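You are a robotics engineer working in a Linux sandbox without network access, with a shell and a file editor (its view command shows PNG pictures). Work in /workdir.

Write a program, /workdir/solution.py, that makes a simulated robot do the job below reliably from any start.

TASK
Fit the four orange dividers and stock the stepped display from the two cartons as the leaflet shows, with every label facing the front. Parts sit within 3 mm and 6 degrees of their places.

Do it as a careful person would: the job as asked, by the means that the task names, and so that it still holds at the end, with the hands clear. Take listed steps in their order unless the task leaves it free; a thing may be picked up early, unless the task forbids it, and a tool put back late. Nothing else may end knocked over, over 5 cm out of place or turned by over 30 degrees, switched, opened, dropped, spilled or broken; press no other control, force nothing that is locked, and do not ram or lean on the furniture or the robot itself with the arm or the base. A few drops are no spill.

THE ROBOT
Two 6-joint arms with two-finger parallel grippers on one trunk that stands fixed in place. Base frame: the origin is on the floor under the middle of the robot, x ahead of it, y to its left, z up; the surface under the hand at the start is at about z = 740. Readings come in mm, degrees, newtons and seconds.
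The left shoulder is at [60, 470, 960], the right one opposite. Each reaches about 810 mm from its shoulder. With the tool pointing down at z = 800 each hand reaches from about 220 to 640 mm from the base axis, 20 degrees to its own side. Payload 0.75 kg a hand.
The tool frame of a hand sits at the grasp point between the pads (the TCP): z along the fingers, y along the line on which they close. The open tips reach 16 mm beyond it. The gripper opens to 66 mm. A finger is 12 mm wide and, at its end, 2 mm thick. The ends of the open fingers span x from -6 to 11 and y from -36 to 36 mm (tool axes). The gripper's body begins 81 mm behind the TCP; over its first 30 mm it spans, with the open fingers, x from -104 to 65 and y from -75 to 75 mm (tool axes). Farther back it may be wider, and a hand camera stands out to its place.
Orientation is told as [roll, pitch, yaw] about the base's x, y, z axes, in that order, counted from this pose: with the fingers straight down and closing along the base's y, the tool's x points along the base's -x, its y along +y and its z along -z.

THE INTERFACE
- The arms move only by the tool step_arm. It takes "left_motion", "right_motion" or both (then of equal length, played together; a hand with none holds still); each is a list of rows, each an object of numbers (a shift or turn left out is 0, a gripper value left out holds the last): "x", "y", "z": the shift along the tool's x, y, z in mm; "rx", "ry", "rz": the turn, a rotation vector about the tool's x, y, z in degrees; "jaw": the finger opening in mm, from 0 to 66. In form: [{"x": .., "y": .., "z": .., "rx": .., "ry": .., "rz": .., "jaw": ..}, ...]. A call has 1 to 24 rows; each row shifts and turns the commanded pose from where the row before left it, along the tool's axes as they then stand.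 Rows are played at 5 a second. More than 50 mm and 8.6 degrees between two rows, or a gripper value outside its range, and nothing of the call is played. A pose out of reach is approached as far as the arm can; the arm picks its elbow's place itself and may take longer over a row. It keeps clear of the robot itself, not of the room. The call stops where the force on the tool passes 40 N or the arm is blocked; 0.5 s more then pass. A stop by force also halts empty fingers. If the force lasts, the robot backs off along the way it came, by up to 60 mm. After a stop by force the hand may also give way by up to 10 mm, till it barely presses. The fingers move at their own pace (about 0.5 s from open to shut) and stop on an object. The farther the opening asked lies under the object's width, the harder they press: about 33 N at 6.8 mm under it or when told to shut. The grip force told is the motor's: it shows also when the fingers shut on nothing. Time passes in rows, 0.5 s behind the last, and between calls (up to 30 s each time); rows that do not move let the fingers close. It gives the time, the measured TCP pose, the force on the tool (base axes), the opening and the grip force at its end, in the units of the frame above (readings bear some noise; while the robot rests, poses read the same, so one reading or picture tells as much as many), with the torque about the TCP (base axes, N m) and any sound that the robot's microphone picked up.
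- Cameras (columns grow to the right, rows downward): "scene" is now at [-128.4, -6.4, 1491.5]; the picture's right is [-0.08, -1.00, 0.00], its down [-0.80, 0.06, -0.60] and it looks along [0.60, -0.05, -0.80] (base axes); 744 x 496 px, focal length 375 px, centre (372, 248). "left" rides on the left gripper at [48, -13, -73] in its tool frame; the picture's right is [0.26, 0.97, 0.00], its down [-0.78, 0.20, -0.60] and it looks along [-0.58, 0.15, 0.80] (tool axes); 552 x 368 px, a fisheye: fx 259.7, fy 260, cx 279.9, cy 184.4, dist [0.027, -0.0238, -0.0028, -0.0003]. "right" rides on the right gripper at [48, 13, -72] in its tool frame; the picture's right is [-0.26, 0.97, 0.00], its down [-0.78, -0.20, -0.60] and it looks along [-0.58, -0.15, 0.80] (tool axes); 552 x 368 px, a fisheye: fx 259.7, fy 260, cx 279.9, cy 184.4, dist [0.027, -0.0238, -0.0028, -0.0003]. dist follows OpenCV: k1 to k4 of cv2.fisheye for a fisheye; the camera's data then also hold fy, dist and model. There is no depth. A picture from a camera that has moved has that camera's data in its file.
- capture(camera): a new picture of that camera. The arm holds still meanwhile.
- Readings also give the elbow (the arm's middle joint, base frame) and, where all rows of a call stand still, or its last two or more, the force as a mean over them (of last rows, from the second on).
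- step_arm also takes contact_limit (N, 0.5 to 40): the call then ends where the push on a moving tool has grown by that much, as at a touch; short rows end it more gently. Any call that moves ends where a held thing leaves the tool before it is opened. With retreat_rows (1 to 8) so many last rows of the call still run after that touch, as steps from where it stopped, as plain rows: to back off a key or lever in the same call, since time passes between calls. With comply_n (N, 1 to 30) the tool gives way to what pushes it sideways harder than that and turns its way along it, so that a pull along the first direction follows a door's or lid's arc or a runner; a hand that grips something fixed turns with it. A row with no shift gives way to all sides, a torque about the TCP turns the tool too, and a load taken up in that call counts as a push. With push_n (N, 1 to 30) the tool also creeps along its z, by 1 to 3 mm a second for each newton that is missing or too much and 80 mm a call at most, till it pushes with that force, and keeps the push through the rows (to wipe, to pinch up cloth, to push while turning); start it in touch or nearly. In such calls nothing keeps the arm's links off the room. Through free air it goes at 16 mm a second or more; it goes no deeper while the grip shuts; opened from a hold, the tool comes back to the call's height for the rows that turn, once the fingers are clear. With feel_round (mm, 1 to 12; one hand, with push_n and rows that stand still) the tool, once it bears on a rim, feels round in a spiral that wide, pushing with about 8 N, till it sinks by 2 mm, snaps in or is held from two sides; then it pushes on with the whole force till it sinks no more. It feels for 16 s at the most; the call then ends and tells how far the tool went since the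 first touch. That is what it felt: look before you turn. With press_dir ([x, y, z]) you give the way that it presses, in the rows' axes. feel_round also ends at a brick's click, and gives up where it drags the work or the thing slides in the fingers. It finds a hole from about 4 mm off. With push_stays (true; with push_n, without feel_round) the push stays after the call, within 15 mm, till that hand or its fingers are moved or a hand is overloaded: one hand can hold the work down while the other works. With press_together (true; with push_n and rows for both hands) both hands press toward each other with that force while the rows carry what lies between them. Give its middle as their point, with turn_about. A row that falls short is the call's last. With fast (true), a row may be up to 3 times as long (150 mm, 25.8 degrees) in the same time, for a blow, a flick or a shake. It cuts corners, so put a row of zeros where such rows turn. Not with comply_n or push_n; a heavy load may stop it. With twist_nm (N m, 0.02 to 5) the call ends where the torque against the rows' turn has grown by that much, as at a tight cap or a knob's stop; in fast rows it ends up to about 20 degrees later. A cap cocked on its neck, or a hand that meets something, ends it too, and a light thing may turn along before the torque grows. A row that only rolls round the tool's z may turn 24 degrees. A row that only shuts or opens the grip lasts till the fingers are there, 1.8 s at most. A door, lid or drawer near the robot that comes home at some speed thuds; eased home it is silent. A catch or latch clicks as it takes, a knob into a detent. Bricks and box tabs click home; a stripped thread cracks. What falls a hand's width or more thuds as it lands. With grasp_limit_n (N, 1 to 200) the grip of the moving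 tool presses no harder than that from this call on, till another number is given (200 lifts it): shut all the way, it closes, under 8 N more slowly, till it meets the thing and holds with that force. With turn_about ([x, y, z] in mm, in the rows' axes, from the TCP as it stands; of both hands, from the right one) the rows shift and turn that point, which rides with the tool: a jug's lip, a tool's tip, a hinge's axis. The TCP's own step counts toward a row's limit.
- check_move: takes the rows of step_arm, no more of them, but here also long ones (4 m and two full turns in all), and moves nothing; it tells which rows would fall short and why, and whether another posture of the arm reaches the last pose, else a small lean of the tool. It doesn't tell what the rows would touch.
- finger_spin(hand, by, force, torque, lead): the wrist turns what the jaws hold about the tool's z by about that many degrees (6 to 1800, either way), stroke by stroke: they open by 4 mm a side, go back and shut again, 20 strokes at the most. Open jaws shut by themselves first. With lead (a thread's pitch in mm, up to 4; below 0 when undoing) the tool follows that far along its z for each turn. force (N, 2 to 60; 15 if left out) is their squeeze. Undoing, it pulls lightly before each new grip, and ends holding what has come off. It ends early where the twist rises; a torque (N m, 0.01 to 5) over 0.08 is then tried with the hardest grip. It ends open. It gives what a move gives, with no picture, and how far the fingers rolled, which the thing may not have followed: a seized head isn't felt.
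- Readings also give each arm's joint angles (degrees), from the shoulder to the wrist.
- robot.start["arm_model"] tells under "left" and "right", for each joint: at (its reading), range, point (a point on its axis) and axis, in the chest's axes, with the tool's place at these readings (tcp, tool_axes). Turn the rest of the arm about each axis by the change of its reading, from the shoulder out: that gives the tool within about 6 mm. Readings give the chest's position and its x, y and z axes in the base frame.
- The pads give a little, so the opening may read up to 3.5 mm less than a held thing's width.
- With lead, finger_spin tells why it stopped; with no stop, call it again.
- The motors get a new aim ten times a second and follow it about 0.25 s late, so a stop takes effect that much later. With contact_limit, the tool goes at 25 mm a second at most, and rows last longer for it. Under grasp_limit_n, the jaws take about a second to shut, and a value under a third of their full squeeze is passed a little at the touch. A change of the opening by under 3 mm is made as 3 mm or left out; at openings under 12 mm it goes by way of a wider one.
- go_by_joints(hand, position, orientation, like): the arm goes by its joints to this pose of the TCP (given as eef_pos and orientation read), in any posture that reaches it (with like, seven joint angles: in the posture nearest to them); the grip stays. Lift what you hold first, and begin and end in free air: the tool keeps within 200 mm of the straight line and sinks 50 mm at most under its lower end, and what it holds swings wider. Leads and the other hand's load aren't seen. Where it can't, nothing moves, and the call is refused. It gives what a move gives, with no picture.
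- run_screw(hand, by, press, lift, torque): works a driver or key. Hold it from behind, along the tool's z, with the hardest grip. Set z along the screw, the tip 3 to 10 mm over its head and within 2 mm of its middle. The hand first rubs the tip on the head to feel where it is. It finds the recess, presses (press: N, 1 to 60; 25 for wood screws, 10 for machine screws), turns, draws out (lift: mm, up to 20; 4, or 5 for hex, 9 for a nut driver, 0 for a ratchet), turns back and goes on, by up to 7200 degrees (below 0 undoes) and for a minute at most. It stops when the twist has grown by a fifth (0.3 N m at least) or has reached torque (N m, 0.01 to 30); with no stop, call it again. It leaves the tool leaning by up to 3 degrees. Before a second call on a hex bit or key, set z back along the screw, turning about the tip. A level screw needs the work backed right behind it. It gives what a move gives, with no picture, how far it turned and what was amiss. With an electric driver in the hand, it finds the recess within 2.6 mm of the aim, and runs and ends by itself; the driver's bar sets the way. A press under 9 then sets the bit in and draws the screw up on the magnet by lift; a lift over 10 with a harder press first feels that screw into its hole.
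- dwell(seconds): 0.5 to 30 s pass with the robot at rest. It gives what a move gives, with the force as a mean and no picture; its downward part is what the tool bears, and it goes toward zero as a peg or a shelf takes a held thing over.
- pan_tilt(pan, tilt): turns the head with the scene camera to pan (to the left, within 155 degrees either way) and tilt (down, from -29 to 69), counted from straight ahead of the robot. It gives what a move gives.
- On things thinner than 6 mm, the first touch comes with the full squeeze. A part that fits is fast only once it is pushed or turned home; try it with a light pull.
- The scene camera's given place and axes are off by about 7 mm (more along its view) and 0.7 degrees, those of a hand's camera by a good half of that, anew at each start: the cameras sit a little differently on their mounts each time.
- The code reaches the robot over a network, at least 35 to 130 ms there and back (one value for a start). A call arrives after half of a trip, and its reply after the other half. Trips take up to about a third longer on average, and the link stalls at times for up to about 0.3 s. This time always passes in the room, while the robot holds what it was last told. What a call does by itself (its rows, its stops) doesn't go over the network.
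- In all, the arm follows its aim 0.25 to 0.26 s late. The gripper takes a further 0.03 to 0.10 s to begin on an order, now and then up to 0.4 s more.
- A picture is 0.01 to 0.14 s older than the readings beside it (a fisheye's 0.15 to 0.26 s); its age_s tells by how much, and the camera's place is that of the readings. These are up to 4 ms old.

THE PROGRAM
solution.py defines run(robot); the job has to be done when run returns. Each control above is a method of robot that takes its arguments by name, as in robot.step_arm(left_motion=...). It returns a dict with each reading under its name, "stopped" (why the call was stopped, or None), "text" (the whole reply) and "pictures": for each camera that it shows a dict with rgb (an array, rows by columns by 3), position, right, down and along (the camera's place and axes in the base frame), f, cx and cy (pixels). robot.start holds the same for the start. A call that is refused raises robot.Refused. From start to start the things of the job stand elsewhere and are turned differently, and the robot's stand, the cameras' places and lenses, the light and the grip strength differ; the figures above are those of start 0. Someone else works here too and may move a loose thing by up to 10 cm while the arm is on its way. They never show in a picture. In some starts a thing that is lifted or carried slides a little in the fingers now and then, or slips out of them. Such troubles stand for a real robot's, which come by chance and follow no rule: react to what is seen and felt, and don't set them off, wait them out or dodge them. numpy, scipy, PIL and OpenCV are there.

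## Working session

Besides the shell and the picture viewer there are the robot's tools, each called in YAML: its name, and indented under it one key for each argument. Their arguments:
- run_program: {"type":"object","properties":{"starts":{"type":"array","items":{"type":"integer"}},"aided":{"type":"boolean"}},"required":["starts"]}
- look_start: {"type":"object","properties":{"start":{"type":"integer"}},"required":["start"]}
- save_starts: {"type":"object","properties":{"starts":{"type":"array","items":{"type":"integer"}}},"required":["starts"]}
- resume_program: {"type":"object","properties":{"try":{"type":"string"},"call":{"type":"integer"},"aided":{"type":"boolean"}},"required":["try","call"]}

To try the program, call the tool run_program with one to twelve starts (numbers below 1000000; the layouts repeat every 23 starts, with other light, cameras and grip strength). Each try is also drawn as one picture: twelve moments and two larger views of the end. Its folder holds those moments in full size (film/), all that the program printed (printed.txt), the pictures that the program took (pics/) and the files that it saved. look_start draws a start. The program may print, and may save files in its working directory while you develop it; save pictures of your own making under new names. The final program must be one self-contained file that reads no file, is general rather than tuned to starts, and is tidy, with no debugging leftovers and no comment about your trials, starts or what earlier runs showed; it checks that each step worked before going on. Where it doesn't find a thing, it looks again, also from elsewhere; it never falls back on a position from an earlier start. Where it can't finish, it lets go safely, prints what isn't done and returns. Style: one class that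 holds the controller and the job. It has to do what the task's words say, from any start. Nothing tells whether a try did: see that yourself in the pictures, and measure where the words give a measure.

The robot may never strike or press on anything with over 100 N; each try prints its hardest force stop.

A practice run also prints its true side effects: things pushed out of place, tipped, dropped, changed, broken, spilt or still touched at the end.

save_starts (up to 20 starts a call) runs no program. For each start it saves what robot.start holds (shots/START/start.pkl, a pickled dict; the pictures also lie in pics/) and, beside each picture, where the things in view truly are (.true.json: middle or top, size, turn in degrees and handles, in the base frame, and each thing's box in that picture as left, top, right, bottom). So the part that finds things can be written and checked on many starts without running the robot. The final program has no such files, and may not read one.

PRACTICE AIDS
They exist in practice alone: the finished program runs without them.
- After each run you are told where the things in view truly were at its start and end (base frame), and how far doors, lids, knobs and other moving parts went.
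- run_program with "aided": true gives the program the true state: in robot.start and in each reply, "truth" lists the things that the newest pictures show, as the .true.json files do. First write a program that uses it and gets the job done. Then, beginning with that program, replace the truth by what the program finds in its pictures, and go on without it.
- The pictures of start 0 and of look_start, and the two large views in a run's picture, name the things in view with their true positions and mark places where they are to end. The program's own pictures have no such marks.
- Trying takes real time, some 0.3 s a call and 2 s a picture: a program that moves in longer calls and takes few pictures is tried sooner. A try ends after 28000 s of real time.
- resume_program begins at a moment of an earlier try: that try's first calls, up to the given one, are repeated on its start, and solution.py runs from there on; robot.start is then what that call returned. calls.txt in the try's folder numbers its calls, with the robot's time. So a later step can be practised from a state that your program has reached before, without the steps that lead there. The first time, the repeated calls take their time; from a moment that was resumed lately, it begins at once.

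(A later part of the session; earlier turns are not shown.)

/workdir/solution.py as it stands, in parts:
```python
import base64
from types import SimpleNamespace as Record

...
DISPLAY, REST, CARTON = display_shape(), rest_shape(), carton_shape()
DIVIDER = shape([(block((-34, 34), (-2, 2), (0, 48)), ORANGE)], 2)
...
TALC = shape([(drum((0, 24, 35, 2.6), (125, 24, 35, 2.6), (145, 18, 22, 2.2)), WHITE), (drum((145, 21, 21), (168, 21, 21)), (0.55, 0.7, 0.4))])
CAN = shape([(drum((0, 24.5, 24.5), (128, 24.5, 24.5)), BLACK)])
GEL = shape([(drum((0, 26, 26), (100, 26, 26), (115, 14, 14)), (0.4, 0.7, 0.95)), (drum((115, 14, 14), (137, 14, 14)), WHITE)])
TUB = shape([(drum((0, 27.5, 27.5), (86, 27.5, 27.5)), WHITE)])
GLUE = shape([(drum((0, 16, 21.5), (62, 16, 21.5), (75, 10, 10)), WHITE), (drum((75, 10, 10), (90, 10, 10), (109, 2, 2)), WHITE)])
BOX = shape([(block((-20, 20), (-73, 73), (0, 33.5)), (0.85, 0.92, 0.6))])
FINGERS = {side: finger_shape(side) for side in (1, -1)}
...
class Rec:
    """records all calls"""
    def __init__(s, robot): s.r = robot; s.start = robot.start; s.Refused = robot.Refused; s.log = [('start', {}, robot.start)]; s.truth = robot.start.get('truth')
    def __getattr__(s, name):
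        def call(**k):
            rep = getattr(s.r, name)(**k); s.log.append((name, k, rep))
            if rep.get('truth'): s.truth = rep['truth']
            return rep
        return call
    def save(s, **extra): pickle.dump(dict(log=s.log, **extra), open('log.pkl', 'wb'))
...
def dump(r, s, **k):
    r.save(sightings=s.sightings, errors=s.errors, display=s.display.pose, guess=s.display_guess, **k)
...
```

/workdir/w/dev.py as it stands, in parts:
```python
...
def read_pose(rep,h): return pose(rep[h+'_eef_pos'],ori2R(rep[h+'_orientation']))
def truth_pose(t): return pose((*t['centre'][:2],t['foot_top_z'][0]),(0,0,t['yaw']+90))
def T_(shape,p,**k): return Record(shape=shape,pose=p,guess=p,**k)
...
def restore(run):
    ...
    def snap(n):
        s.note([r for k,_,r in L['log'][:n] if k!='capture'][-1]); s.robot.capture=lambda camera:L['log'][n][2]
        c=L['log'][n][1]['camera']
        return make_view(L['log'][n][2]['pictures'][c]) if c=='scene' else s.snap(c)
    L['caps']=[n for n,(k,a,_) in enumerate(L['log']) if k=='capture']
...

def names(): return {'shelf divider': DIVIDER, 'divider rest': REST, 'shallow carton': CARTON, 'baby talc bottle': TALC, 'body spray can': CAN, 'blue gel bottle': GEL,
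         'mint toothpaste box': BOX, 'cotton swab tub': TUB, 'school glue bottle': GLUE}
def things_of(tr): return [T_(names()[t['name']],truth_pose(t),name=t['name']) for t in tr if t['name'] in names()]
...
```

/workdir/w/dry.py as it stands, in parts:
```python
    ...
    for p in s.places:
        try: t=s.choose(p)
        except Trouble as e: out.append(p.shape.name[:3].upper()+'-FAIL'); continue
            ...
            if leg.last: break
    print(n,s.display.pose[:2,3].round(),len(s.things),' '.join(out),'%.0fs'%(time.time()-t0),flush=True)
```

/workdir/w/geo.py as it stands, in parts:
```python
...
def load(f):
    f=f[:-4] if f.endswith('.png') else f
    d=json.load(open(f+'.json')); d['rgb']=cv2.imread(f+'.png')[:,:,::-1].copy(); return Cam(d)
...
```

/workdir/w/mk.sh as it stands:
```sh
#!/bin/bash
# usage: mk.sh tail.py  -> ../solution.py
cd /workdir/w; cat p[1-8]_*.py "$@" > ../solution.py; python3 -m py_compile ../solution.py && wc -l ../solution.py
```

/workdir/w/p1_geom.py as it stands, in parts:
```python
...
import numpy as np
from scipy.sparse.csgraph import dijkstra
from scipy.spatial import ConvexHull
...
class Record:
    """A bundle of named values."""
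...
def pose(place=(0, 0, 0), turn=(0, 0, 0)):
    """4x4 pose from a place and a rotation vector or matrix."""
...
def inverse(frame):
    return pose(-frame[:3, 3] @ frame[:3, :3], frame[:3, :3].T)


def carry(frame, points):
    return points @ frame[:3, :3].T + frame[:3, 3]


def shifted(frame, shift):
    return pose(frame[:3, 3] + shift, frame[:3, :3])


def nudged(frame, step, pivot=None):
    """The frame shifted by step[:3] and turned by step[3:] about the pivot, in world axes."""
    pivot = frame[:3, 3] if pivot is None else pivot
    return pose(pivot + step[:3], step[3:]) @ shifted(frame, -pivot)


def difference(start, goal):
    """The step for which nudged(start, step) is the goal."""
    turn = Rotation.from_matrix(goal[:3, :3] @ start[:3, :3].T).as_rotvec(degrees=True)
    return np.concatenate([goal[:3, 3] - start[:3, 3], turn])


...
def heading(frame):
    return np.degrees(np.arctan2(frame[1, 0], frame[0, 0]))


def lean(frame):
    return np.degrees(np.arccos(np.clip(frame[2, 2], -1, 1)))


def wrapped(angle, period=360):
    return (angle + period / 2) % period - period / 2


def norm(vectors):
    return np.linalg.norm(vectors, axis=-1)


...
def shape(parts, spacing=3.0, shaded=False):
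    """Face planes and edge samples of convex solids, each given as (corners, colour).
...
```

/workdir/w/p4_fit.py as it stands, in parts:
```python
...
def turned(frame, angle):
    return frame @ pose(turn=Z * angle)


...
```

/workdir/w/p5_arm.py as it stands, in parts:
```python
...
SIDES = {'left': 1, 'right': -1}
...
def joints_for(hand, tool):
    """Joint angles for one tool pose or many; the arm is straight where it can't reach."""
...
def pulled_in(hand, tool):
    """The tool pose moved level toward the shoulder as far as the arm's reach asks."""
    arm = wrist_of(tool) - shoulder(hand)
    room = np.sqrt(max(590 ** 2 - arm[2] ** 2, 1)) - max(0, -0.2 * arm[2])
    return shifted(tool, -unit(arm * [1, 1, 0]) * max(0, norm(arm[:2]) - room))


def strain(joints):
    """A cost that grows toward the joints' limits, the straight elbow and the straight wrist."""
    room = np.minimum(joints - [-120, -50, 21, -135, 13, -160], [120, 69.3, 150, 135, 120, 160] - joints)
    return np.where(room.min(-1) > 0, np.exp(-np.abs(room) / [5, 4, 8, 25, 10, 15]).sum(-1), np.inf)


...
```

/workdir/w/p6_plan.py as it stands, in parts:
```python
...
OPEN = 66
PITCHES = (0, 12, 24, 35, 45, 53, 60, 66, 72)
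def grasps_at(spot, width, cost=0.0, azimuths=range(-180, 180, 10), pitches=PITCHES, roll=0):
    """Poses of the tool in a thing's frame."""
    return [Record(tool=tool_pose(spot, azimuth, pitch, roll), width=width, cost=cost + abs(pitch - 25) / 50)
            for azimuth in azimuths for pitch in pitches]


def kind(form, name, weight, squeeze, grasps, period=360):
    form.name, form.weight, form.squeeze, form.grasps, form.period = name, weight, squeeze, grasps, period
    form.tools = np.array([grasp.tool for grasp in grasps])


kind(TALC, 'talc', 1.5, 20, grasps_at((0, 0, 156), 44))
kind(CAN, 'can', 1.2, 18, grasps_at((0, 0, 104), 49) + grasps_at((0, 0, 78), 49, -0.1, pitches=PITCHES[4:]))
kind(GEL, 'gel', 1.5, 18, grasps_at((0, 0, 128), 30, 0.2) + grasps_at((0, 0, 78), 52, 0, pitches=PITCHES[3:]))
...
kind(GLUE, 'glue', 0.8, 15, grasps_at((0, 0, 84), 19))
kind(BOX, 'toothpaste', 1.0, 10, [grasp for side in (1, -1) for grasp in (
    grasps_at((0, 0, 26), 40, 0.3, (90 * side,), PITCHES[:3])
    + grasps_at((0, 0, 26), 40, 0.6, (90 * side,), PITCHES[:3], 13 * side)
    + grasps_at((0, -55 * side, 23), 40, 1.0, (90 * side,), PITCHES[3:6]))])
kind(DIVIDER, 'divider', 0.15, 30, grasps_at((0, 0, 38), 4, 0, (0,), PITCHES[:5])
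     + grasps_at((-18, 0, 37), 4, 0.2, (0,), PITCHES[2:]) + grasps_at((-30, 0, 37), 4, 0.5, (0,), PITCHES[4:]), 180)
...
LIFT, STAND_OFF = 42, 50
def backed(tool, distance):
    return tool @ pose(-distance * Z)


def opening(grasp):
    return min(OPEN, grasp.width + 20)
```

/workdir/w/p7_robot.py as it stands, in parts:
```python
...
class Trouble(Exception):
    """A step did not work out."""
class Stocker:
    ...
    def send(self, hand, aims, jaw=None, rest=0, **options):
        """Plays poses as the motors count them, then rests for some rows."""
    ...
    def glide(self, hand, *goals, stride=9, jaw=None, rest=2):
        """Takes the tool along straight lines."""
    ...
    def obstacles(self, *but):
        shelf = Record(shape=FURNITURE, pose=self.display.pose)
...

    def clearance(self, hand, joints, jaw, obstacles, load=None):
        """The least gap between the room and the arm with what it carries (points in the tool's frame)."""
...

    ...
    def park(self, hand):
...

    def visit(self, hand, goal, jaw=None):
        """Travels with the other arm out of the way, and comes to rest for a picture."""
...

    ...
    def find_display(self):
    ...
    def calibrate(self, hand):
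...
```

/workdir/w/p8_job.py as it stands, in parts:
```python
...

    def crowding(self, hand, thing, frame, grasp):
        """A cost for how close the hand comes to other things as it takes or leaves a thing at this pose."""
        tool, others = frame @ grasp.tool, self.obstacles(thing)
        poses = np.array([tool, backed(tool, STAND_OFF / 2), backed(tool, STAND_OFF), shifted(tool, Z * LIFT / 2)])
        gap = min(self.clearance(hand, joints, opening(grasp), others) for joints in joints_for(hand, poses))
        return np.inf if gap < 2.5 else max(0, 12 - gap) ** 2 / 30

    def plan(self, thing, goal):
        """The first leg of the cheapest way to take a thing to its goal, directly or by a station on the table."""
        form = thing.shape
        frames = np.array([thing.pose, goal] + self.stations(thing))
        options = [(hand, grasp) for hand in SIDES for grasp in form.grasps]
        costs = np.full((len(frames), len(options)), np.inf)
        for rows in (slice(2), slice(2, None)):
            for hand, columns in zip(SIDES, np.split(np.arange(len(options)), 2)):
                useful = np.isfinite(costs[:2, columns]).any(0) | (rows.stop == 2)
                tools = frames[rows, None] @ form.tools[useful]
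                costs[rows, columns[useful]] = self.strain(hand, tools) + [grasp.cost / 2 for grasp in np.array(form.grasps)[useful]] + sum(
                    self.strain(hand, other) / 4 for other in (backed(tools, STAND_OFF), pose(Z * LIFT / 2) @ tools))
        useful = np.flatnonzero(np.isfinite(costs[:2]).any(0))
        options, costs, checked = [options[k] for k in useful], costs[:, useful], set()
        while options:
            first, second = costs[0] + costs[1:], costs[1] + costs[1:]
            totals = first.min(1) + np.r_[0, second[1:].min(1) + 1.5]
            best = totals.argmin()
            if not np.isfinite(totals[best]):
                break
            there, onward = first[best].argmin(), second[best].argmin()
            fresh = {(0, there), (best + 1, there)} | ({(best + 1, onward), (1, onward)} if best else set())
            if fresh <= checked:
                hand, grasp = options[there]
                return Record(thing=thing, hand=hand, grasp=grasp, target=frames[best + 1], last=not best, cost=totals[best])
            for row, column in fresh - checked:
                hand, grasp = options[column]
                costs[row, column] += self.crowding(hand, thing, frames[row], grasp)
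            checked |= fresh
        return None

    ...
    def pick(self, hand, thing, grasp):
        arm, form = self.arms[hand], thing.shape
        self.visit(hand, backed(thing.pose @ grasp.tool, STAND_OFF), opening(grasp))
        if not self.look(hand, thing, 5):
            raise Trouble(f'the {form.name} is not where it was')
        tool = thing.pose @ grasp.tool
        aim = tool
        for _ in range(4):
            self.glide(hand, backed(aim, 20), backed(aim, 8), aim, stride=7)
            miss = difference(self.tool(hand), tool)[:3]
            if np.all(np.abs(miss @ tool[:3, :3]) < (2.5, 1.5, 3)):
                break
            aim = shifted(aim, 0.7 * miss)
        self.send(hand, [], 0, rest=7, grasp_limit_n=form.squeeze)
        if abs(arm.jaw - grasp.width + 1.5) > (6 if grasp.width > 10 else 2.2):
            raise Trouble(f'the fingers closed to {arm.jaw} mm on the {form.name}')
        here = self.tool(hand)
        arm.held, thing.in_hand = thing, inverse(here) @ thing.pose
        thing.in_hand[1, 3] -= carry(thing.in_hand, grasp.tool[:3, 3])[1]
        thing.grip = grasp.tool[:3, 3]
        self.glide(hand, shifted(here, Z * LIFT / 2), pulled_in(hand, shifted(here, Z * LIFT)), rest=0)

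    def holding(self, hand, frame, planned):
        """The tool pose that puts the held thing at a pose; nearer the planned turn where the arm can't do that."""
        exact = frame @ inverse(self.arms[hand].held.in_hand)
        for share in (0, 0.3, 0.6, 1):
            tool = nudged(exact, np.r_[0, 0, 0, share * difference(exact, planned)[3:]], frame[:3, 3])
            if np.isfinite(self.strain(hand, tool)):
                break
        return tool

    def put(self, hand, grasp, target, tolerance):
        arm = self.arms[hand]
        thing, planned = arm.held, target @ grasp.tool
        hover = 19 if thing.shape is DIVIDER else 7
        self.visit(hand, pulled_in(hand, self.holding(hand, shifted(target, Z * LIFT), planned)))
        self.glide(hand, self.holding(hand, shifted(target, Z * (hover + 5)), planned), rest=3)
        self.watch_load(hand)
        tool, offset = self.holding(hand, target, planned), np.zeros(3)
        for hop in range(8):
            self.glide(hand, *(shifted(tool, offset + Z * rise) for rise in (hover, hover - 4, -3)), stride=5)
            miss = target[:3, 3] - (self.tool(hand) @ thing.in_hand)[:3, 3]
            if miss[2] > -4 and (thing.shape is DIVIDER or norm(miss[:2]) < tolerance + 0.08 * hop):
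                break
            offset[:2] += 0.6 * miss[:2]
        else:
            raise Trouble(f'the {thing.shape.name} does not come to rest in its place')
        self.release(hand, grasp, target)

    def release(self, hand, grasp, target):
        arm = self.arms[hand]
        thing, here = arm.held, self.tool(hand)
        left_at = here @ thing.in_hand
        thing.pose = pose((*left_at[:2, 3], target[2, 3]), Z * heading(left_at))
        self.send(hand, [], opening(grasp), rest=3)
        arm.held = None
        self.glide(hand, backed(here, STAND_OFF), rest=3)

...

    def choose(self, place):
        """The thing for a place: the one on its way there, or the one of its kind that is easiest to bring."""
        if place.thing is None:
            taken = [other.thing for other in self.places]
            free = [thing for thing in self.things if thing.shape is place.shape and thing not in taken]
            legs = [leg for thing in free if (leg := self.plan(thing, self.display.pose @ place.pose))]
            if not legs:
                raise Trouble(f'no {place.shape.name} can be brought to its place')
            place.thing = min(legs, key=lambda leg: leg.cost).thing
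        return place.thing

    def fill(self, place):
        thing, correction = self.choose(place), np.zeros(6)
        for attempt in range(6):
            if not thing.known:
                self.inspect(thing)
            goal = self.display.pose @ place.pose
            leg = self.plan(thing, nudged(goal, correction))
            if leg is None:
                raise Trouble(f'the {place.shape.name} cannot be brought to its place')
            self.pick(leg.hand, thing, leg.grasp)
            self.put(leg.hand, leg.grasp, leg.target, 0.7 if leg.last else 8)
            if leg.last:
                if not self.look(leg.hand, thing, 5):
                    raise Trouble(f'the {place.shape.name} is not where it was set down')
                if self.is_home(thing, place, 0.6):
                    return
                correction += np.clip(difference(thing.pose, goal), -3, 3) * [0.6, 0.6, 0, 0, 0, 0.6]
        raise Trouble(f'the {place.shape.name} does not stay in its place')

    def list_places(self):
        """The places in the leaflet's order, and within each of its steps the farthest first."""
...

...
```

```bash
cd /workdir/w; export OMP_NUM_THREADS=1 OPENBLAS_NUM_THREADS=1
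python3 - <<'E'
s=open('p6_plan.py').read()
a=s.index("kind(BOX"); b=s.index("kind(DIVIDER")
s=s[:a]+'''kind(BOX, 'toothpaste', 1.0, 10, [grasp for side in (1, -1) for grasp in (
    grasps_at((0, 0, 28), 40, 0.0, (90 * side,), PITCHES[:4])
    + grasps_at((-4.4, 0, 36), 42, 0.3, (90 * side,), PITCHES[:2], -14 * side))])
'''+s[b:]
s=s.replace("kind(CAN, 'can', 1.2, 18, grasps_at((0, 0, 104), 49) + grasps_at((0, 0, 78), 49, -0.1, pitches=PITCHES[4:]))",
"kind(CAN, 'can', 1.2, 18, grasps_at((0, 0, 116), 49, 0.1) + grasps_at((0, 0, 88), 49, -0.1, pitches=PITCHES[3:]))")
s=s.replace('''

def opening(grasp):
    return min(OPEN, grasp.width + 20)
''','')
open('p6_plan.py','w').write(s)
s=open('p1_geom.py').read()
s=s.replace("from scipy.sparse","from scipy.optimize import linear_sum_assignment\nfrom scipy.sparse")
open('p1_geom.py','w').write(s)
s=open('p8_job.py').read()
a=s.index("    def crowding("); b=s.index("    def plan(")
s=s[:a]+'''    def room(self, hand, thing, tool, jaw):
        """The least gap between the hand and other things as it comes to a thing or leaves it."""
        poses = np.array([tool, backed(tool, STAND_OFF / 2), backed(tool, STAND_OFF), shifted(tool, Z * LIFT / 2)])
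        return min(self.clearance(hand, joints, jaw, self.obstacles(thing)) for joints in joints_for(hand, poses))

    def opening(self, hand, thing, tool, grasp):
        """The opening that keeps the fingers farthest from both the thing and its neighbours."""
        jaws = np.minimum(grasp.width + np.array([10, 14, 18, 24]), OPEN)
        return max(jaws, key=lambda jaw: min((jaw - grasp.width) / 2, self.room(hand, thing, tool, jaw) + jaw / 100))

'''+s[b:]
s=s.replace("""    def plan(self, thing, goal):""","""    def plan(self, thing, goal, direct=True):""")
s=s.replace("np.r_[0, second[1:].min(1) + 1.5]","np.r_[0 if direct else np.inf, second[1:].min(1) + 1.5]")
s=s.replace("""                costs[row, column] += self.crowding(hand, thing, frames[row], grasp)
""","""                gap = self.room(hand, thing, frames[row] @ grasp.tool, grasp.width + 11)
                costs[row, column] += np.inf if gap < 2.5 else max(0, 13 - gap) ** 2 / 30
""")
s=s.replace("""        self.visit(hand, backed(thing.pose @ grasp.tool, STAND_OFF), opening(grasp))
""","""        tool = thing.pose @ grasp.tool
        self.visit(hand, backed(tool, STAND_OFF), self.opening(hand, thing, tool, grasp))
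""")
s=s.replace("""        tool = thing.pose @ grasp.tool
        aim = tool
""","""        aim = tool = thing.pose @ grasp.tool
""")
s=s.replace("self.send(hand, [], opening(grasp), rest=3)","self.send(hand, [], self.opening(hand, thing, here, grasp), rest=3)")
a=s.index("    def holding("); b=s.index("    def put(")
s=s[:a]+'''    def holding(self, hand, target, planned):
        """The tool pose that sets the held thing upright on the target, or leaning where the hand has no room for that."""
        thing = self.arms[hand].held
        exact, jaw = target @ inverse(thing.in_hand), self.arms[hand].jaw + 10
        wanted = min(self.room(hand, thing, planned, jaw) - 2, 6)
        for share in (0, 0.25, 0.5, 0.75, 1):
            tool = nudged(exact, np.r_[0, 0, 0, share * difference(exact, planned)[3:] * [1, 1, 0]], target[:3, 3])
            tool[2, 3] += target[2, 3] + thing.shape.low[2] - carry(tool @ thing.in_hand, thing.shape.corners)[:, 2].min()
            if np.isfinite(self.strain(hand, tool)) and self.room(hand, thing, tool, jaw) > wanted:
                break
        return tool

'''+s[b:]
s=s.replace("""        self.visit(hand, pulled_in(hand, self.holding(hand, shifted(target, Z * LIFT), planned)))
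        self.glide(hand, self.holding(hand, shifted(target, Z * (hover + 5)), planned), rest=3)
""","""        self.visit(hand, pulled_in(hand, shifted(planned, Z * LIFT)))
        self.glide(hand, shifted(planned, Z * (hover + 8)), rest=3)
""")
s=s.replace("""            miss = target[:3, 3] - (self.tool(hand) @ thing.in_hand)[:3, 3]
""","""            miss = (tool @ thing.in_hand - self.tool(hand) @ thing.in_hand)[:3, 3]
            self.trace('hop', miss.round(1), difference(self.tool(hand), tool)[3:].round(1))  # DEV
""")
s=s.replace("""            miss = difference(self.tool(hand), tool)[:3]
""","""            miss = difference(self.tool(hand), tool)[:3]
            self.trace('reach', (miss @ tool[:3, :3]).round(1))  # DEV
""")
a=s.index("    def choose("); b=s.index("    def fill(")
s=s[:a]+'''    def choose(self, place):
        """Gives the place one of the free things of its kind, so that the others can reach their places too."""
        places = [other for other in self.places if other.shape is place.shape and other.thing is None]
        taken = [other.thing for other in self.places]
        free = [thing for thing in self.things if thing.shape is place.shape and thing not in taken]
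        if not free:
            raise Trouble(f'no {place.shape.name} is in sight')
        costs = np.zeros((len(places), len(free)))
        for row, column in np.ndindex(costs.shape if len(free) > 1 else (0, 0)):
            leg = self.plan(free[column], self.display.pose @ places[row].pose)
            costs[row, column] = (leg.cost if leg else 30) * (1.5 if places[row] is place else 1) - 100 * (places[row] is place)
        pairs = dict(zip(*linear_sum_assignment(costs)))
        place.thing = free[pairs[places.index(place)]]

    def make_room(self, thing):
        """Plans to set aside a neighbour that may keep the hand from a thing."""
        taken = [place.thing for place in self.places]
        near = [other for other in self.things if hasattr(other.shape, 'grasps') and other not in taken
                and norm(other.pose[:2, 3] - thing.pose[:2, 3]) < 150]
        for other in sorted(near, key=lambda other: other.pose[0, 3] / 2 + norm(other.pose[:2, 3] - thing.pose[:2, 3])
                            - other.shape.high[2]):
            place = next(place for place in self.places if place.shape is other.shape and place.thing is None)
            if leg := self.plan(other, self.display.pose @ place.pose, direct=False):
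                return leg
        raise Trouble(f'the {thing.shape.name} cannot be brought to its place')

'''+s[b:]
s=s.replace("""        thing, correction = self.choose(place), np.zeros(6)
""","""        if place.thing is None:
            self.choose(place)
        thing, correction = place.thing, np.zeros(6)
""")
s=s.replace("""            leg = self.plan(thing, nudged(goal, correction))
            if leg is None:
                raise Trouble(f'the {place.shape.name} cannot be brought to its place')
            self.pick(leg.hand, thing, leg.grasp)
""","""            leg = self.plan(thing, nudged(goal, correction)) or self.make_room(thing)
            self.trace('leg', leg)  # DEV
            self.pick(leg.hand, leg.thing, leg.grasp)
""")
open('p8_job.py','w').write(s)
s=open('dry.py').read()
a=s.index("        try: t=s.choose(p)"); b=s.index("    print(n,")
s=s[:a]+'''        s.choose(p); t=p.thing
        for k in range(5):
            try: leg=s.plan(t,s.display.pose@p.pose) or s.make_room(t)
            except Trouble as e: out.append(p.shape.name[:3].upper()+'-FAIL'); break
            g=leg.grasp.tool; T=leg.target@g
            out.append('%s:%s%d/%d%s(%.1f)'%(leg.thing.shape.name[:3],leg.hand[0],np.degrees(np.arccos(-g[2,2])).round(),g[2,3] if t.shape is not DIVIDER else g[0,3],'' if leg.last else '>',leg.cost)); leg.thing.pose=leg.target
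            if leg.last: break
'''+s[b:]
open('dry.py','w').write(s)
E
(timeout 560 python3 dry.py "range(0,23,2)" > o.txt 2>&1 & timeout 560 python3 dry.py "range(1,23,2)" > o1.txt 2>&1; wait); cat o.txt o1.txt | sort -n
```

```text
0 [513.   2.] 17 div:l66/-30(3.5) div:r66/-18(3.4) div:l45/0(3.3) div:r45/0(3.7) can:r24/116>(3.2) can:r53/116(1.5) tal:l45/156(0.7) can:r24/116>(2.4) can:r45/88(0.7) tal:l35/156(0.3) gel:r35/128(0.6) too:l14/36(4.1) too:l12/28>(4.4) too:l18/36(0.8) tub:r35/78(0.6) tub:r24/78(0.4) glu:r24/84(0.2) 8s
1 [513.  -0.] 17 div:l66/-30(4.1) div:r66/-18(3.1) div:l45/0(3.3) div:r66/-18(3.4) gel:r24/128>(2.3) tub:r24/78>(2.2) can:r53/88>(7.9) can:l60/116(2.0) tal:l53/156(1.2) can:r45/116(1.1) tal:l35/156(0.3) gel:r35/78(0.5) too:l14/36(4.0) too:l18/36(5.0) tub:r35/78(0.5) tub:r24/78(0.2) glu:r24/84(0.1) 8s
2 [566. -53.] 17 DIV-FAIL div:r66/-18(3.2) div:r45/-30(7.1) div:r45/0(3.6) tal:l72/156(3.5) can:r24/116>(3.7) can:r60/116(2.0) tal:l53/156(1.0) can:r45/116(0.9) gel:r35/78(0.6) TOO-FAIL TOO-FAIL tub:r35/78(0.6) tub:r24/78(0.2) glu:r24/84(0.2) 6s
3 [509. -84.] 17 div:r60/-18(4.4) div:r45/0(4.4) div:r45/0(4.8) div:r0/0(4.0) tal:l60/156(1.8) tal:l45/156(0.6) can:r24/116>(2.3) can:r35/88(0.6) can:r24/116(0.5) gel:r24/128(0.3) too:l18/36(5.5) too:l0/28>(4.4) too:l18/36(1.3) tub:r24/78(0.2) tub:r12/78(0.4) glu:r24/84(0.2) 6s
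4 [514. -48.] 17 DIV-FAIL div:r66/-18(3.4) div:r66/-18(2.9) div:r45/0(3.7) tal:l53/156(1.2) can:r24/116>(2.5) can:r45/88(0.8) tal:l53/156(3.3) can:r35/116(0.6) gel:r24/128(0.4) too:l18/36(4.7) too:l0/28>(4.1) too:l18/36(0.9) tub:r24/78(0.3) tub:r12/78(0.4) glu:r24/84(0.2) 10s
5 [513.  -2.] 17 div:l66/-30(3.9) div:r66/-18(2.8) div:l45/0(3.7) div:r45/0(3.3) can:r35/88>(3.3) can:r53/116(1.4) tal:l45/156(0.7) can:r35/116>(4.3) can:r45/88(0.7) tal:l35/156(0.3) gel:r45/128(1.0) too:l14/36(3.9) too:l12/28>(4.3) too:l18/36(0.8) tub:r35/78(0.6) tub:r24/78(0.3) glu:r24/84(0.1) 8s
6 [513.  -0.] 17 div:l66/-30(3.7) div:r66/-18(2.9) div:l45/0(3.9) div:r45/0(3.9) can:r24/116>(3.2) can:r53/116(1.4) tal:l45/156(0.8) can:r53/116(1.5) tal:l35/156(0.4) gel:r35/78(0.5) too:l14/36(3.6) too:l0/28>(4.1) too:l18/36(0.8) tub:r35/78(0.5) tub:r24/78(0.5) glu:r24/84(0.2) 7s
7 [514.  -1.] 17 div:l66/-30(3.7) div:r66/-18(3.2) div:l45/0(3.4) div:r45/0(3.6) can:r24/116>(3.2) can:r53/116(1.5) tal:l45/156(0.8) can:r45/116(0.8) tal:l53/156(2.4) gel:r35/128(0.6) too:l14/36(3.6) too:l0/28>(4.2) too:l18/36(0.8) tub:r35/78(0.6) tub:r24/78(0.2) glu:r24/84(0.2) 8s
8 [512.   1.] 17 div:l66/-30(3.6) div:r66/-18(2.8) div:l45/0(3.5) div:r45/0(3.5) can:r35/88>(3.3) can:r53/116(1.5) tal:l45/156(0.8) can:r24/116>(2.4) can:r45/88(0.7) tal:l35/156(0.4) gel:r35/78(0.5) too:l14/36(3.6) too:l12/28>(4.2) too:l18/36(0.8) tub:r35/78(0.5) tub:r24/78(0.1) glu:r24/84(0.2) 8s
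9 [513.   1.] 17 div:l66/-30(3.6) div:r66/-18(2.8) div:l45/0(3.4) div:r45/0(3.4) can:r24/116>(3.2) can:r53/116(1.5) tal:l45/156(0.9) can:r45/116(0.8) too:l14/36>(6.1) TAL-FAIL gel:r35/128(0.6) too:l14/36(2.5) too:l12/28(2.9) tub:r35/78(0.6) tub:r24/78(0.2) glu:r24/84(0.2) 8s
10 [509.  -0.] 17 div:l66/-30(4.6) div:r66/-18(2.8) div:l45/0(3.5) div:r66/-18(3.1) can:r24/116>(3.1) can:r53/116(1.4) tal:l45/156(0.7) can:r45/116(0.8) tal:l35/156(0.4) gel:r35/128(0.6) too:l14/36(3.8) too:l0/28>(3.9) too:l18/36(0.8) tub:r35/78(0.7) tub:r24/78(0.3) glu:r24/84(0.2) 7s
11 [514.  51.] 17 div:r66/-18(3.7) div:l66/-18(2.7) div:r35/0(4.3) div:l53/-18(4.5) can:r35/88>(3.0) can:r53/88(1.1) can:r24/116>(3.0) can:l45/116(1.1) gel:r35/128(0.8) tal:l35/156(0.5) tal:l24/156(0.2) too:l14/36(3.6) too:l0/28>(4.4) too:l18/36(0.8) tub:r24/78(0.3) tub:r24/78>(1.9) tub:l24/78(0.3) glu:r24/84(0.1) 7s
12 [511. -50.] 17 DIV-FAIL div:r66/-18(3.1) div:r45/0(3.5) div:r45/0(3.6) tal:l53/156(1.2) can:r24/116>(2.4) can:r45/88(0.7) tal:l45/156(0.6) can:r35/116(0.5) gel:r24/128(0.4) too:l18/36(4.7) too:l12/28>(4.3) too:l18/36(0.9) tub:r24/78(0.3) tub:r24/78(0.3) glu:r24/84(0.2) 8s
13 [513.   0.] 17 div:l66/-30(4.2) div:r66/-18(2.8) div:l45/0(3.9) div:r60/-18(3.4) can:r24/116>(3.2) can:r53/116(1.5) tal:l45/156(0.7) can:r24/116>(2.4) can:r45/88(0.7) tal:l45/156(0.6) gel:r35/128(0.6) too:l14/36(3.5) too:l14/36(4.6) tub:r35/78(0.6) tub:r24/78(0.4) glu:r24/84(0.1) 6s
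14 [511.  -0.] 17 div:l60/-30(5.5) div:r66/-18(3.0) div:l45/0(4.4) div:r35/-18(6.6) can:r24/116>(3.3) can:r53/116(1.5) tal:l45/156(0.7) can:r53/116(2.3) tal:l45/156(2.2) gel:r35/128(0.5) too:l14/36(3.5) too:l18/36(4.3) tub:r35/78(0.5) tub:r24/78(0.1) glu:r24/84(0.1) 5s
15 [513.   2.] 17 div:l66/-30(3.6) div:r66/-18(2.8) div:l45/0(3.8) div:r45/0(3.5) can:r24/116>(3.2) can:r53/116(1.5) tal:l45/156(0.8) can:r45/116(0.8) gel:r35/128(0.6) tal:l53/156(0.9) too:l14/36(3.7) too:l0/28>(3.8) too:l18/36(0.8) tub:r35/78(0.6) tub:r24/78(0.2) glu:r24/84(0.2) 7s
16 [514. 100.] 17 div:r66/-30(4.2) div:l66/-18(2.8) div:r45/0(4.1) div:l45/0(3.4) can:r24/116>(3.1) can:l53/116(1.4) gel:r45/128(0.9) can:r24/116>(2.4) can:l45/88(0.7) tal:l35/156(0.4) tal:l45/156(0.7) too:l14/36(3.4) too:l12/28>(4.3) too:l18/36(0.9) tub:r35/78(0.7) glu:r24/84(0.2) tub:r24/78>(1.8) tub:l24/78(0.1) 6s
17 [514.   0.] 17 div:l66/-30(3.9) div:r66/-18(2.8) div:l45/0(3.3) div:r45/0(3.5) can:r24/116>(3.2) can:r53/116(1.5) tal:l45/156(0.8) can:r24/116>(2.4) can:r45/88(0.7) tal:l35/156(0.3) gel:r35/128(0.6) too:l14/36(4.0) too:l14/36(4.7) tub:r35/78(0.6) tub:r24/78(0.2) glu:r24/84(0.1) 7s
18 [517.  64.] 17 div:r66/-18(3.1) div:l45/0(4.4) div:r45/0(4.3) div:l45/0(4.4) can:r24/116>(3.1) can:r53/116(1.4) can:r24/116>(2.8) can:l45/88(1.0) gel:r35/78(0.7) tal:l35/156(0.4) tal:l24/156(0.2) too:l14/36(3.8) too:l0/28>(4.5) too:l18/36(0.9) tub:r35/78(0.5) tub:r24/78>(2.1) tub:l24/78(0.3) glu:r24/84(0.2) 5s
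19 [512.  -0.] 17 div:l66/-30(3.6) div:r66/-18(2.8) div:l60/-18(3.2) div:r45/0(3.5) can:r24/116>(3.4) can:r53/116(1.6) tal:l45/156(0.8) can:r45/116(0.8) tal:l45/156(0.6) gel:r35/78(0.6) too:l14/36(3.5) too:l18/36(4.3) tub:r35/78(0.5) tub:r24/78(0.2) glu:r24/84(0.2) 6s
20 [523. -93.] 17 div:r60/-18(5.4) div:r24/0(5.0) div:r45/0(4.7) div:r0/0(4.0) tal:l24/156>(3.1) tal:r60/156(1.5) tal:l45/156(0.8) can:r24/116>(2.4) can:r45/88(0.7) can:r24/116(1.0) gel:r24/128(0.4) TOO-FAIL TOO-FAIL tub:r24/78(0.2) tub:r12/78(0.4) glu:r24/84(0.2) 5s
21 [513.  53.] 17 div:r66/-18(3.5) div:l66/-18(2.8) div:r45/0(3.3) div:l66/-18(2.9) can:r24/116>(2.9) can:r53/88(1.1) can:r24/116>(2.8) can:l45/116(1.1) gel:r35/78(0.6) tal:l45/156(0.8) tal:l53/156(1.1) too:l14/36(3.7) too:l0/28>(4.3) too:l18/36(0.8) tub:r24/78(0.3) tub:r24/78>(1.9) tub:l24/78(0.2) glu:r24/84(0.2) 9s
22 [513.   0.] 17 div:l66/-30(4.0) div:r66/-18(2.8) div:l35/0(4.5) div:r66/-18(3.2) can:r24/116>(3.2) can:r53/116(1.5) tal:l45/156(0.8) can:r45/116(0.8) tal:l53/156(1.7) gel:r35/128(0.6) too:l14/36(3.9) too:l18/36(4.2) tub:r35/78(0.6) tub:r24/78(0.3) glu:r24/84(0.2) 7s
```

```bash
cd /workdir/w; export OMP_NUM_THREADS=1 OPENBLAS_NUM_THREADS=1
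sed -i 's/    + grasps_at((-4.4, 0, 36), 42, 0.3, (90 \* side,), PITCHES\[:2\], -14 \* side))\])/    + grasps_at((-4.4, 0, 36), 42, 0.3, (90 * side,), (0, 12, 24), -14 * side))])/' p6_plan.py
cat > rec.py <<'E'


import pickle, time, io, glob, os, traceback
np.set_printoptions(suppress=True, precision=2, linewidth=200)
SHAPES = {k: v for k, v in list(globals().items()) if isinstance(v, Record) and hasattr(v, 'planes')}
class Pk(pickle.Pickler):
    def persistent_id(s, o):
        if isinstance(o, Record):
            for k, v in SHAPES.items():
                if v is o: return k
            if hasattr(o, 'planes'): return 'F1' if o is FINGERS[1] else 'F-1' if o is FINGERS[-1] else None
    def reducer_override(s, o):
        if type(o) is Record: return types_ns, (), vars(o)
        return NotImplemented
from argparse import Namespace as types_ns
class Up(pickle.Unpickler):
    def persistent_load(s, k): return FINGERS[int(k[1:])] if k in ('F1', 'F-1') else SHAPES[k]
    def find_class(s, m, n): return Record if n == 'Namespace' else super().find_class(m, n)
def dumps(o): f = io.BytesIO(); Pk(f).dump(o); return f.getvalue()
def loads_(b): return Up(io.BytesIO(b)).load()
class Rec:
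    """records all calls"""
    def __init__(s, robot): s.r = robot; s.start = robot.start; s.Refused = robot.Refused; s.log = [('start', {}, robot.start)]; s.truth = robot.start.get('truth'); s.base = 0
    def __getattr__(s, name):
        def call(**k):
            rep = getattr(s.r, name)(**k); s.log.append((name, k, rep))
            if rep.get('truth'): s.truth = rep['truth']
            return rep
        return call
    @property
    def n(s): return len(s.log) - 1 + s.base
NAMES = {'shelf divider': DIVIDER, 'divider rest': REST, 'shallow carton': CARTON, 'baby talc bottle': TALC, 'body spray can': CAN, 'blue gel bottle': GEL,
         'mint toothpaste box': BOX, 'cotton swab tub': TUB, 'school glue bottle': GLUE}
def from_truth(tr):
    return [Record(shape=NAMES[t['name']], pose=pose((*t['centre'][:2], t['foot_top_z'][0]), (0, 0, t['yaw'] + 90)), known=False, tilt=t['tilt'], centre=t['centre']) for t in tr if t['name'] in NAMES]
def vs_truth(r, form, frame):
    c = [t for t in from_truth(r.truth or []) if t.shape is form]
    if not c: return ''
    mid = carry(frame, Z * form.high[2] / 2); t = min(c, key=lambda t: norm(t.centre - mid))
    return 'true-est %s yaw %.1f tilt %d z0 %d' % ((t.centre - mid).round(1), wrapped(heading(t.pose) - heading(frame), form.period), t.tilt, t.pose[2, 3])
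_locate, _held = locate, locate_held
LAST = Record()
def locate(*a): LAST.found = _locate(*a); return LAST.found
def locate_held(*a): LAST.found = _held(*a); return LAST.found
class Dev(Stocker):
    looks, states = [], {}
    def state(s): return dumps({k: v for k, v in vars(s).items() if k != 'robot'})
    def mark(s): Dev.states[s.robot.n] = s.state()
    def trace(s, tag, *a):
        if tag == 'leg':
            l = a[0]; g = l.grasp.tool; T = l.target @ g
            a = (l.thing.shape.name, l.hand, 'pitch %.0f az %.0f' % (np.degrees(np.arccos(-g[2, 2])), heading(T @ pose(turn=Y * 180))), g[:3, 3], 'to', l.target[:3, 3].round(), l.last, round(l.cost, 1), 't', round(time.time() - T0))
            print('#%d' % s.robot.n, end=' ')
        else: print('     ', end='')
        print(tag, *a)
    def keep(s, kind, hand, thing, args, before):
        Dev.looks.append(dict(kind=kind, hand=hand, index=s.things.index(thing), args=args, state=before, n=s.robot.n, after=thing.pose))
    def look(s, hand, thing, span, any_heading=False):
        b = s.state(); ok = super().look(hand, thing, span, any_heading); f = LAST.found; s.keep('look', hand, thing, (span, any_heading), b)
        home = [p for p in s.places if p.thing is thing]; off = difference(s.display.pose @ home[0].pose, thing.pose) if home else [99]
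        print('   #%d look %s %s m %.2f l %.2f' % (s.robot.n, thing.shape.name, ok, f.match, f.label), vs_truth(s.robot, thing.shape, f.pose), 'OFF %s' % off[[0, 1, 2, 5]].round(1) if norm(off[:3]) < 20 else '')
        return ok
    def watch_load(s, hand):
        thing = s.arms[hand].held; b = s.state(); old = thing.in_hand; out = super().watch_load(hand); s.keep('held', hand, thing, (), b)
        print('   #%d held jaw %.1f m %.2f moved %s lean %.1f' % (s.robot.n, s.arms[hand].jaw, LAST.found.match, difference(old @ pose(thing.grip), thing.in_hand @ pose(thing.grip)).round(1), lean(thing.pose)), vs_truth(s.robot, thing.shape, thing.pose))
        return out
    def fill(s, place): s.mark(); return super().fill(place)
    def pick(s, *a): s.mark(); return super().pick(*a)
    def put(s, *a): s.mark(); return super().put(*a)
T0 = time.time()
def session(robot, body, resume=None):
    r = Rec(robot)
    if resume:
        s = Dev.__new__(Dev); L = pickle.load(open(glob.glob('/workdir/runs/%s*/log.pkl' % resume[0])[0], 'rb')); vars(s).update(loads_(L['states'][resume[1]])); s.robot = r; r.base = resume[1]
    else: s = Dev(r)
    try: body(r, s)
    except Exception: traceback.print_exc(file=sys.stdout)
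    finally:
        s.mark(); print('calls', r.n, 'time', round(time.time() - T0))
        for _, _, rep in r.log:
            for p in (rep.get('pictures') or {}).values(): p['rgb'] = cv2.imencode('.png', np.asarray(p['rgb']))[1]
        pickle.dump(dict(log=r.log, base=r.base, looks=Dev.looks, states=Dev.states), open('log.pkl', 'wb'))
import sys
E
cat > e6.py <<'E'
def body(r, s):
    if not hasattr(s, 'places'):
        for h in SIDES: s.park(h)
        print('display', s.find_display(), s.display.pose[:3, 3]); s.things = from_truth(r.truth); print(len(s.things))
        for t in s.things:
            if t.shape is DIVIDER and t.pose[0, 0] < 0: t.pose = turned(t.pose, 180)
        for h in SIDES: s.calibrate(h)
        print('errors', s.errors); s.list_places()
    for p in s.places:
        if not getattr(p, 'done', False): s.fill(p); p.done = True
    for h in SIDES: s.park(h)
def run(robot): session(robot, body, RESUME)
RESUME = None
E
./mk.sh rec.py e6.py; python3 -c "
import sys; sys.path.insert(0,'/workdir'); import solution as S
b=S.dumps(dict(a=[S.Record(shape=S.CAN,x=1)])); print(len(b), S.loads_(b)['a'][0].shape is S.CAN, type(S.loads_(b)['a'][0]))"
```

```text
1393 ../solution.py
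76 True <class 'solution.Record'>
```

run_program:
  starts: [0]
  aided: true

```text
start 0: the program ran to its end; ended at 263 s after 123 calls; force stops 0; side effects: none; picture: runs/010_start0/film.png
truly, at the start (base frame, mm): shelf divider middle [398.0, 34.0, 772.0], turned -83.0 degrees; shelf divider middle [404.0, -16.0, 772.0], turned -83.0 degrees; shelf divider middle [410.0, -65.0, 772.0], turned -83.0 degrees; shelf divider middle [416.0, -115.0, 772.0], turned -83.0 degrees; baby talc bottle middle [623.0, 451.0, 828.0], turned -29.0 degrees; baby talc bottle middle [664.0, 366.0, 828.0], turned -114.0 degrees; body spray can middle [630.0, -338.0, 808.0], turned -21.0 degrees; body spray can middle [644.0, -427.0, 808.0], turned -126.0 degrees; blue gel bottle middle [560.0, -440.0, 812.0], turned -11.0 degrees; mint toothpaste box middle [562.0, 371.0, 761.0], turned -60.0 degrees; mint toothpaste box middle [494.0, 338.0, 761.0], turned -69.0 degrees; cotton swab tub middle [546.0, -351.0, 787.0], turned -146.0 degrees; cotton swab tub middle [475.0, -452.0, 787.0], turned -41.0 degrees; school glue bottle middle [462.0, -363.0, 798.0], turned -136.0 degrees; divider rest middle [407.0, -40.0, 752.0], turned -83.0 degrees; shallow carton middle [553.0, -395.0, 757.0], turned -81.0 degrees
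truly, at the end (base frame, mm): shelf divider middle [402.0, 30.0, 772.0], turned -84.0 degrees; shelf divider middle [649.0, 32.0, 810.0], turned -90.0 degrees; shelf divider middle [649.0, -127.0, 810.0], turned -90.0 degrees; shelf divider middle [417.0, -119.0, 772.0], turned -84.0 degrees; baby talc bottle middle [623.0, 451.0, 828.0], turned -29.0 degrees; baby talc bottle middle [664.0, 366.0, 828.0], turned -114.0 degrees; body spray can middle [630.0, -338.0, 808.0], turned -21.0 degrees; body spray can middle [644.0, -427.0, 808.0], turned -126.0 degrees; blue gel bottle middle [560.0, -440.0, 812.0], turned -11.0 degrees; mint toothpaste box middle [562.0, 371.0, 761.0], turned -60.0 degrees; mint toothpaste box middle [494.0, 338.0, 761.0], turned -69.0 degrees; cotton swab tub middle [546.0, -351.0, 787.0], turned -146.0 degrees; cotton swab tub middle [475.0, -452.0, 787.0], turned -41.0 degrees; school glue bottle middle [462.0, -363.0, 798.0], turned -136.0 degrees; divider rest middle [410.0, -44.0, 752.0], turned -84.0 degrees; shallow carton middle [553.0, -395.0, 757.0], turned -81.0 degrees
 0.5  1.2 -0.1]
     hop [-1.6 -0.4 -7.3] [0.4 1.1 0.2]
     hop [  2.3   4.6 -14.7] [0.2 1.5 0.8]
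     hop [-0.9 -1.1 -8.5] [ 0.6  1.  -0. ]
     hop [-0.4 -0.8 -3.1] [0.3 0.6 0.3]
   #81 look divider True m 0.50 l 0.00 true-est [ 7.  -1.2  0. ] yaw -0.1 tilt 0 z0 786 OFF [-5.2 -0.3 -0.6 -0. ]
#81 leg divider left pitch 66 az 0 [-30.   0.  37.] to [649.  34. 787.] True 3.4 t 140
   #83 look divider True m 0.52 l 0.00 true-est [ 3.7 -1.6  0.1] yaw -0.1 tilt 0 z0 786 OFF [-1.9  0.1 -0.7 -0. ]
     reach [1.8 5.  2.1]
     reach [1.1 0.5 0.8]
   #90 held jaw 2.7 m 0.38 moved [-0.1 -0.3  0.3  0.3 -0.1 -0.5] lean 0.6 true-est [ 2.8 -1.7  1.7] yaw -0.3 tilt 1 z0 815
     hop [ -1.7   6.8 -12.6] [0.3 1.1 0.5]
     hop [  1.6   2.7 -10.3] [-0.1  1.   0.8]
     hop [  0.8   2.7 -11.1] [0.3 1.2 0.7]
     hop [ -1.9  -0.1 -11.5] [0.6 1.  0.4]
     hop [ -1.2  -0.5 -11.2] [0.6 1.3 0.6]
     hop [ 3.8  0.5 -2.6] [0.7 0.4 0.3]
   #99 look divider True m 0.45 l 0.00 true-est [ 2.3 -2.4  0. ] yaw -0.5 tilt 1 z0 786 OFF [-0.5  0.9 -0.6  0.3]
   #102 look divider False m 0.26 l 0.00 true-est [ 3.2 -2.  -0.2] yaw 2.5 tilt 0 z0 748 
   #104 look divider True m 0.33 l 0.00 true-est [ 2.4 -0.6  0.1] yaw 0.2 tilt 0 z0 748 
#104 leg divider right pitch 45 az 0 [ 0.  0. 38.] to [ 648. -126.  787.] True 1.9 t 181
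   #108 look divider True m 0.35 l 0.00 true-est [ 4.9 -1.2 -0.3] yaw 1.0 tilt 0 z0 748 
     reach [ 4.9 -2.   1.6]
     reach [ 1.8 -1.   0.4]
   #116 held jaw 2.7 m 0.29 moved [-0.  -0.1 -0.2 -0.2 -0.1 -0.3] lean 0.4 true-est [6.2 0.8 0.5] yaw 0.4 tilt 1 z0 812
     hop [ -2.   -3.  -12.6] [-0.1  1.3 -0.3]
     hop [  1.3  -0.7 -11.6] [ 0.1  0.8 -0.4]
     hop [ -1.9  -1.4 -12.7] [-0.4  1.4 -0.3]
     hop [ 3.3  2.  -0.4] [-0.1  0.1 -0.2]
   #123 look divider False m 0.26 l 0.00 true-est [ 6.3 -1.  -0.6] yaw 0.5 tilt 0 z0 786 OFF [-3.3 -2.   0.   0.2]
Traceback (most recent call last):
  File "solution.py", line 1373, in session
    try: body(r, s)
         ~~~~^^^^^^
  File "solution.py", line 1390, in body
    if not getattr(p, 'done', False): s.fill(p); p.done = True
                                      ~~~~~~^^^
  File "solution.py", line 1364, in fill
    def fill(s, place): s.mark(); return super().fill(place)
                                         ~~~~~~~~~~~~^^^^^^^
  File "solution.py", line 1285, in fill
    raise Trouble(f'the {place.shape.name} is not where it was set down')
<run_path>.Trouble: the divider is not where it was set down
calls 123 time 218
```

```bash
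cd /workdir; head -60 runs/010_start0/printed.txt; tail -60 runs/010_start0/calls.txt | cut -c1-200 | head -30
```

```text
display 0.6641702106337364 [513.37   8.88 740.  ]
16
errors [-3.14 -7.75  0.67  0.57  1.25 -0.28  0.44 -2.88  1.5  -1.34 -0.   -0.03  0.12  0.46 -1.18 -2.11  0.06 -0.09 -0.12 -0.86  0.21 -0.5   2.13  1.44 -0.69 -0.03  0.14  0.45  0.34  0.11 -2.92 -0.14 -0.02
  0.06]
   #58 look divider True m 0.44 l 0.00 true-est [ 1.6 -1.9  0.2] yaw -0.3 tilt 0 z0 748 
#58 leg divider left pitch 60 az 0 [-30.   0.  37.] to [647.  34. 787.] True 2.7 t 98
   #63 look divider True m 0.32 l 0.00 true-est [-1.6 -1.5  0.4] yaw 0.2 tilt 0 z0 748 
     reach [9.7 7.9 5.4]
     reach [2.5 2.8 3. ]
     reach [1.3 1.3 0.5]
   #72 held jaw 2.7 m 0.40 moved [-0.1  0.5 -0.5  1.4 -0.5 -0.4] lean 1.0 true-est [-1.3 -2.2  1.6] yaw -0.5 tilt 1 z0 810
     hop [ -2.1   6.4 -13.2] [0.6 1.3 0.5]
     hop [-3.1 -1.2 -8.4] [ 0.5  1.2 -0.1]
     hop [-1.6 -0.4 -7.3] [0.4 1.1 0.2]
     hop [  2.3   4.6 -14.7] [0.2 1.5 0.8]
     hop [-0.9 -1.1 -8.5] [ 0.6  1.  -0. ]
     hop [-0.4 -0.8 -3.1] [0.3 0.6 0.3]
   #81 look divider True m 0.50 l 0.00 true-est [ 7.  -1.2  0. ] yaw -0.1 tilt 0 z0 786 OFF [-5.2 -0.3 -0.6 -0. ]
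#81 leg divider left pitch 66 az 0 [-30.   0.  37.] to [649.  34. 787.] True 3.4 t 140
   #83 look divider True m 0.52 l 0.00 true-est [ 3.7 -1.6  0.1] yaw -0.1 tilt 0 z0 786 OFF [-1.9  0.1 -0.7 -0. ]
     reach [1.8 5.  2.1]
     reach [1.1 0.5 0.8]
   #90 held jaw 2.7 m 0.38 moved [-0.1 -0.3  0.3  0.3 -0.1 -0.5] lean 0.6 true-est [ 2.8 -1.7  1.7] yaw -0.3 tilt 1 z0 815
     hop [ -1.7   6.8 -12.6] [0.3 1.1 0.5]
     hop [  1.6   2.7 -10.3] [-0.1  1.   0.8]
     hop [  0.8   2.7 -11.1] [0.3 1.2 0.7]
     hop [ -1.9  -0.1 -11.5] [0.6 1.  0.4]
     hop [ -1.2  -0.5 -11.2] [0.6 1.3 0.6]
     hop [ 3.8  0.5 -2.6] [0.7 0.4 0.3]
   #99 look divider True m 0.45 l 0.00 true-est [ 2.3 -2.4  0. ] yaw -0.5 tilt 1 z0 786 OFF [-0.5  0.9 -0.6  0.3]
   #102 look divider False m 0.26 l 0.00 true-est [ 3.2 -2.  -0.2] yaw 2.5 tilt 0 z0 748 
   #104 look divider True m 0.33 l 0.00 true-est [ 2.4 -0.6  0.1] yaw 0.2 tilt 0 z0 748 
#104 leg divider right pitch 45 az 0 [ 0.  0. 38.] to [ 648. -126.  787.] True 1.9 t 181
   #108 look divider True m 0.35 l 0.00 true-est [ 4.9 -1.2 -0.3] yaw 1.0 tilt 0 z0 748 
     reach [ 4.9 -2.   1.6]
     reach [ 1.8 -1.   0.4]
   #116 held jaw 2.7 m 0.29 moved [-0.  -0.1 -0.2 -0.2 -0.1 -0.3] lean 0.4 true-est [6.2 0.8 0.5] yaw 0.4 tilt 1 z0 812
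     hop [ -2.   -3.  -12.6] [-0.1  1.3 -0.3]
     hop [  1.3  -0.7 -11.6] [ 0.1  0.8 -0.4]
     hop [ -1.9  -1.4 -12.7] [-0.4  1.4 -0.3]
     hop [ 3.3  2.  -0.4] [-0.1  0.1 -0.2]
   #123 look divider False m 0.26 l 0.00 true-est [ 6.3 -1.  -0.6] yaw 0.5 tilt 0 z0 786 OFF [-3.3 -2.   0.   0.2]
Traceback (most recent call last):
  File "solution.py", line 1373, in session
    try: body(r, s)
         ~~~~^^^^^^
  File "solution.py", line 1390, in body
    if not getattr(p, 'done', False): s.fill(p); p.done = True
                                      ~~~~~~^^^
  File "solution.py", line 1364, in fill
    def fill(s, place): s.mark(); return super().fill(place)
                                         ~~~~~~~~~~~~^^^^^^^
  File "solution.py", line 1285, in fill
    raise Trouble(f'the {place.shape.name} is not where it was set down')
<run_path>.Trouble: the divider is not where it was set down
calls 123 time 218
64 140.2 s step_arm
65 142.8 s step_arm
66 145.2 s step_arm
67 147.4 s step_arm
68 149.2 s step_arm
69 150.7 s step_arm
70 154.1 s step_arm
71 155.8 s step_arm
72 155.9 s capture
73 158.4 s step_arm
74 161.0 s step_arm
75 163.6 s step_arm
76 166.2 s step_arm
77 168.8 s step_arm
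78 171.3 s step_arm
79 172.8 s step_arm
80 175.1 s step_arm
81 175.2 s capture
82 177.2 s step_arm
83 177.3 s capture
84 180.5 s step_arm
85 182.8 s step_arm
86 185.0 s step_arm
87 186.8 s step_arm
88 188.5 s step_arm
89 190.1 s step_arm
90 190.1 s capture
91 192.6 s step_arm
92 195.2 s step_arm
93 197.8 s step_arm
```

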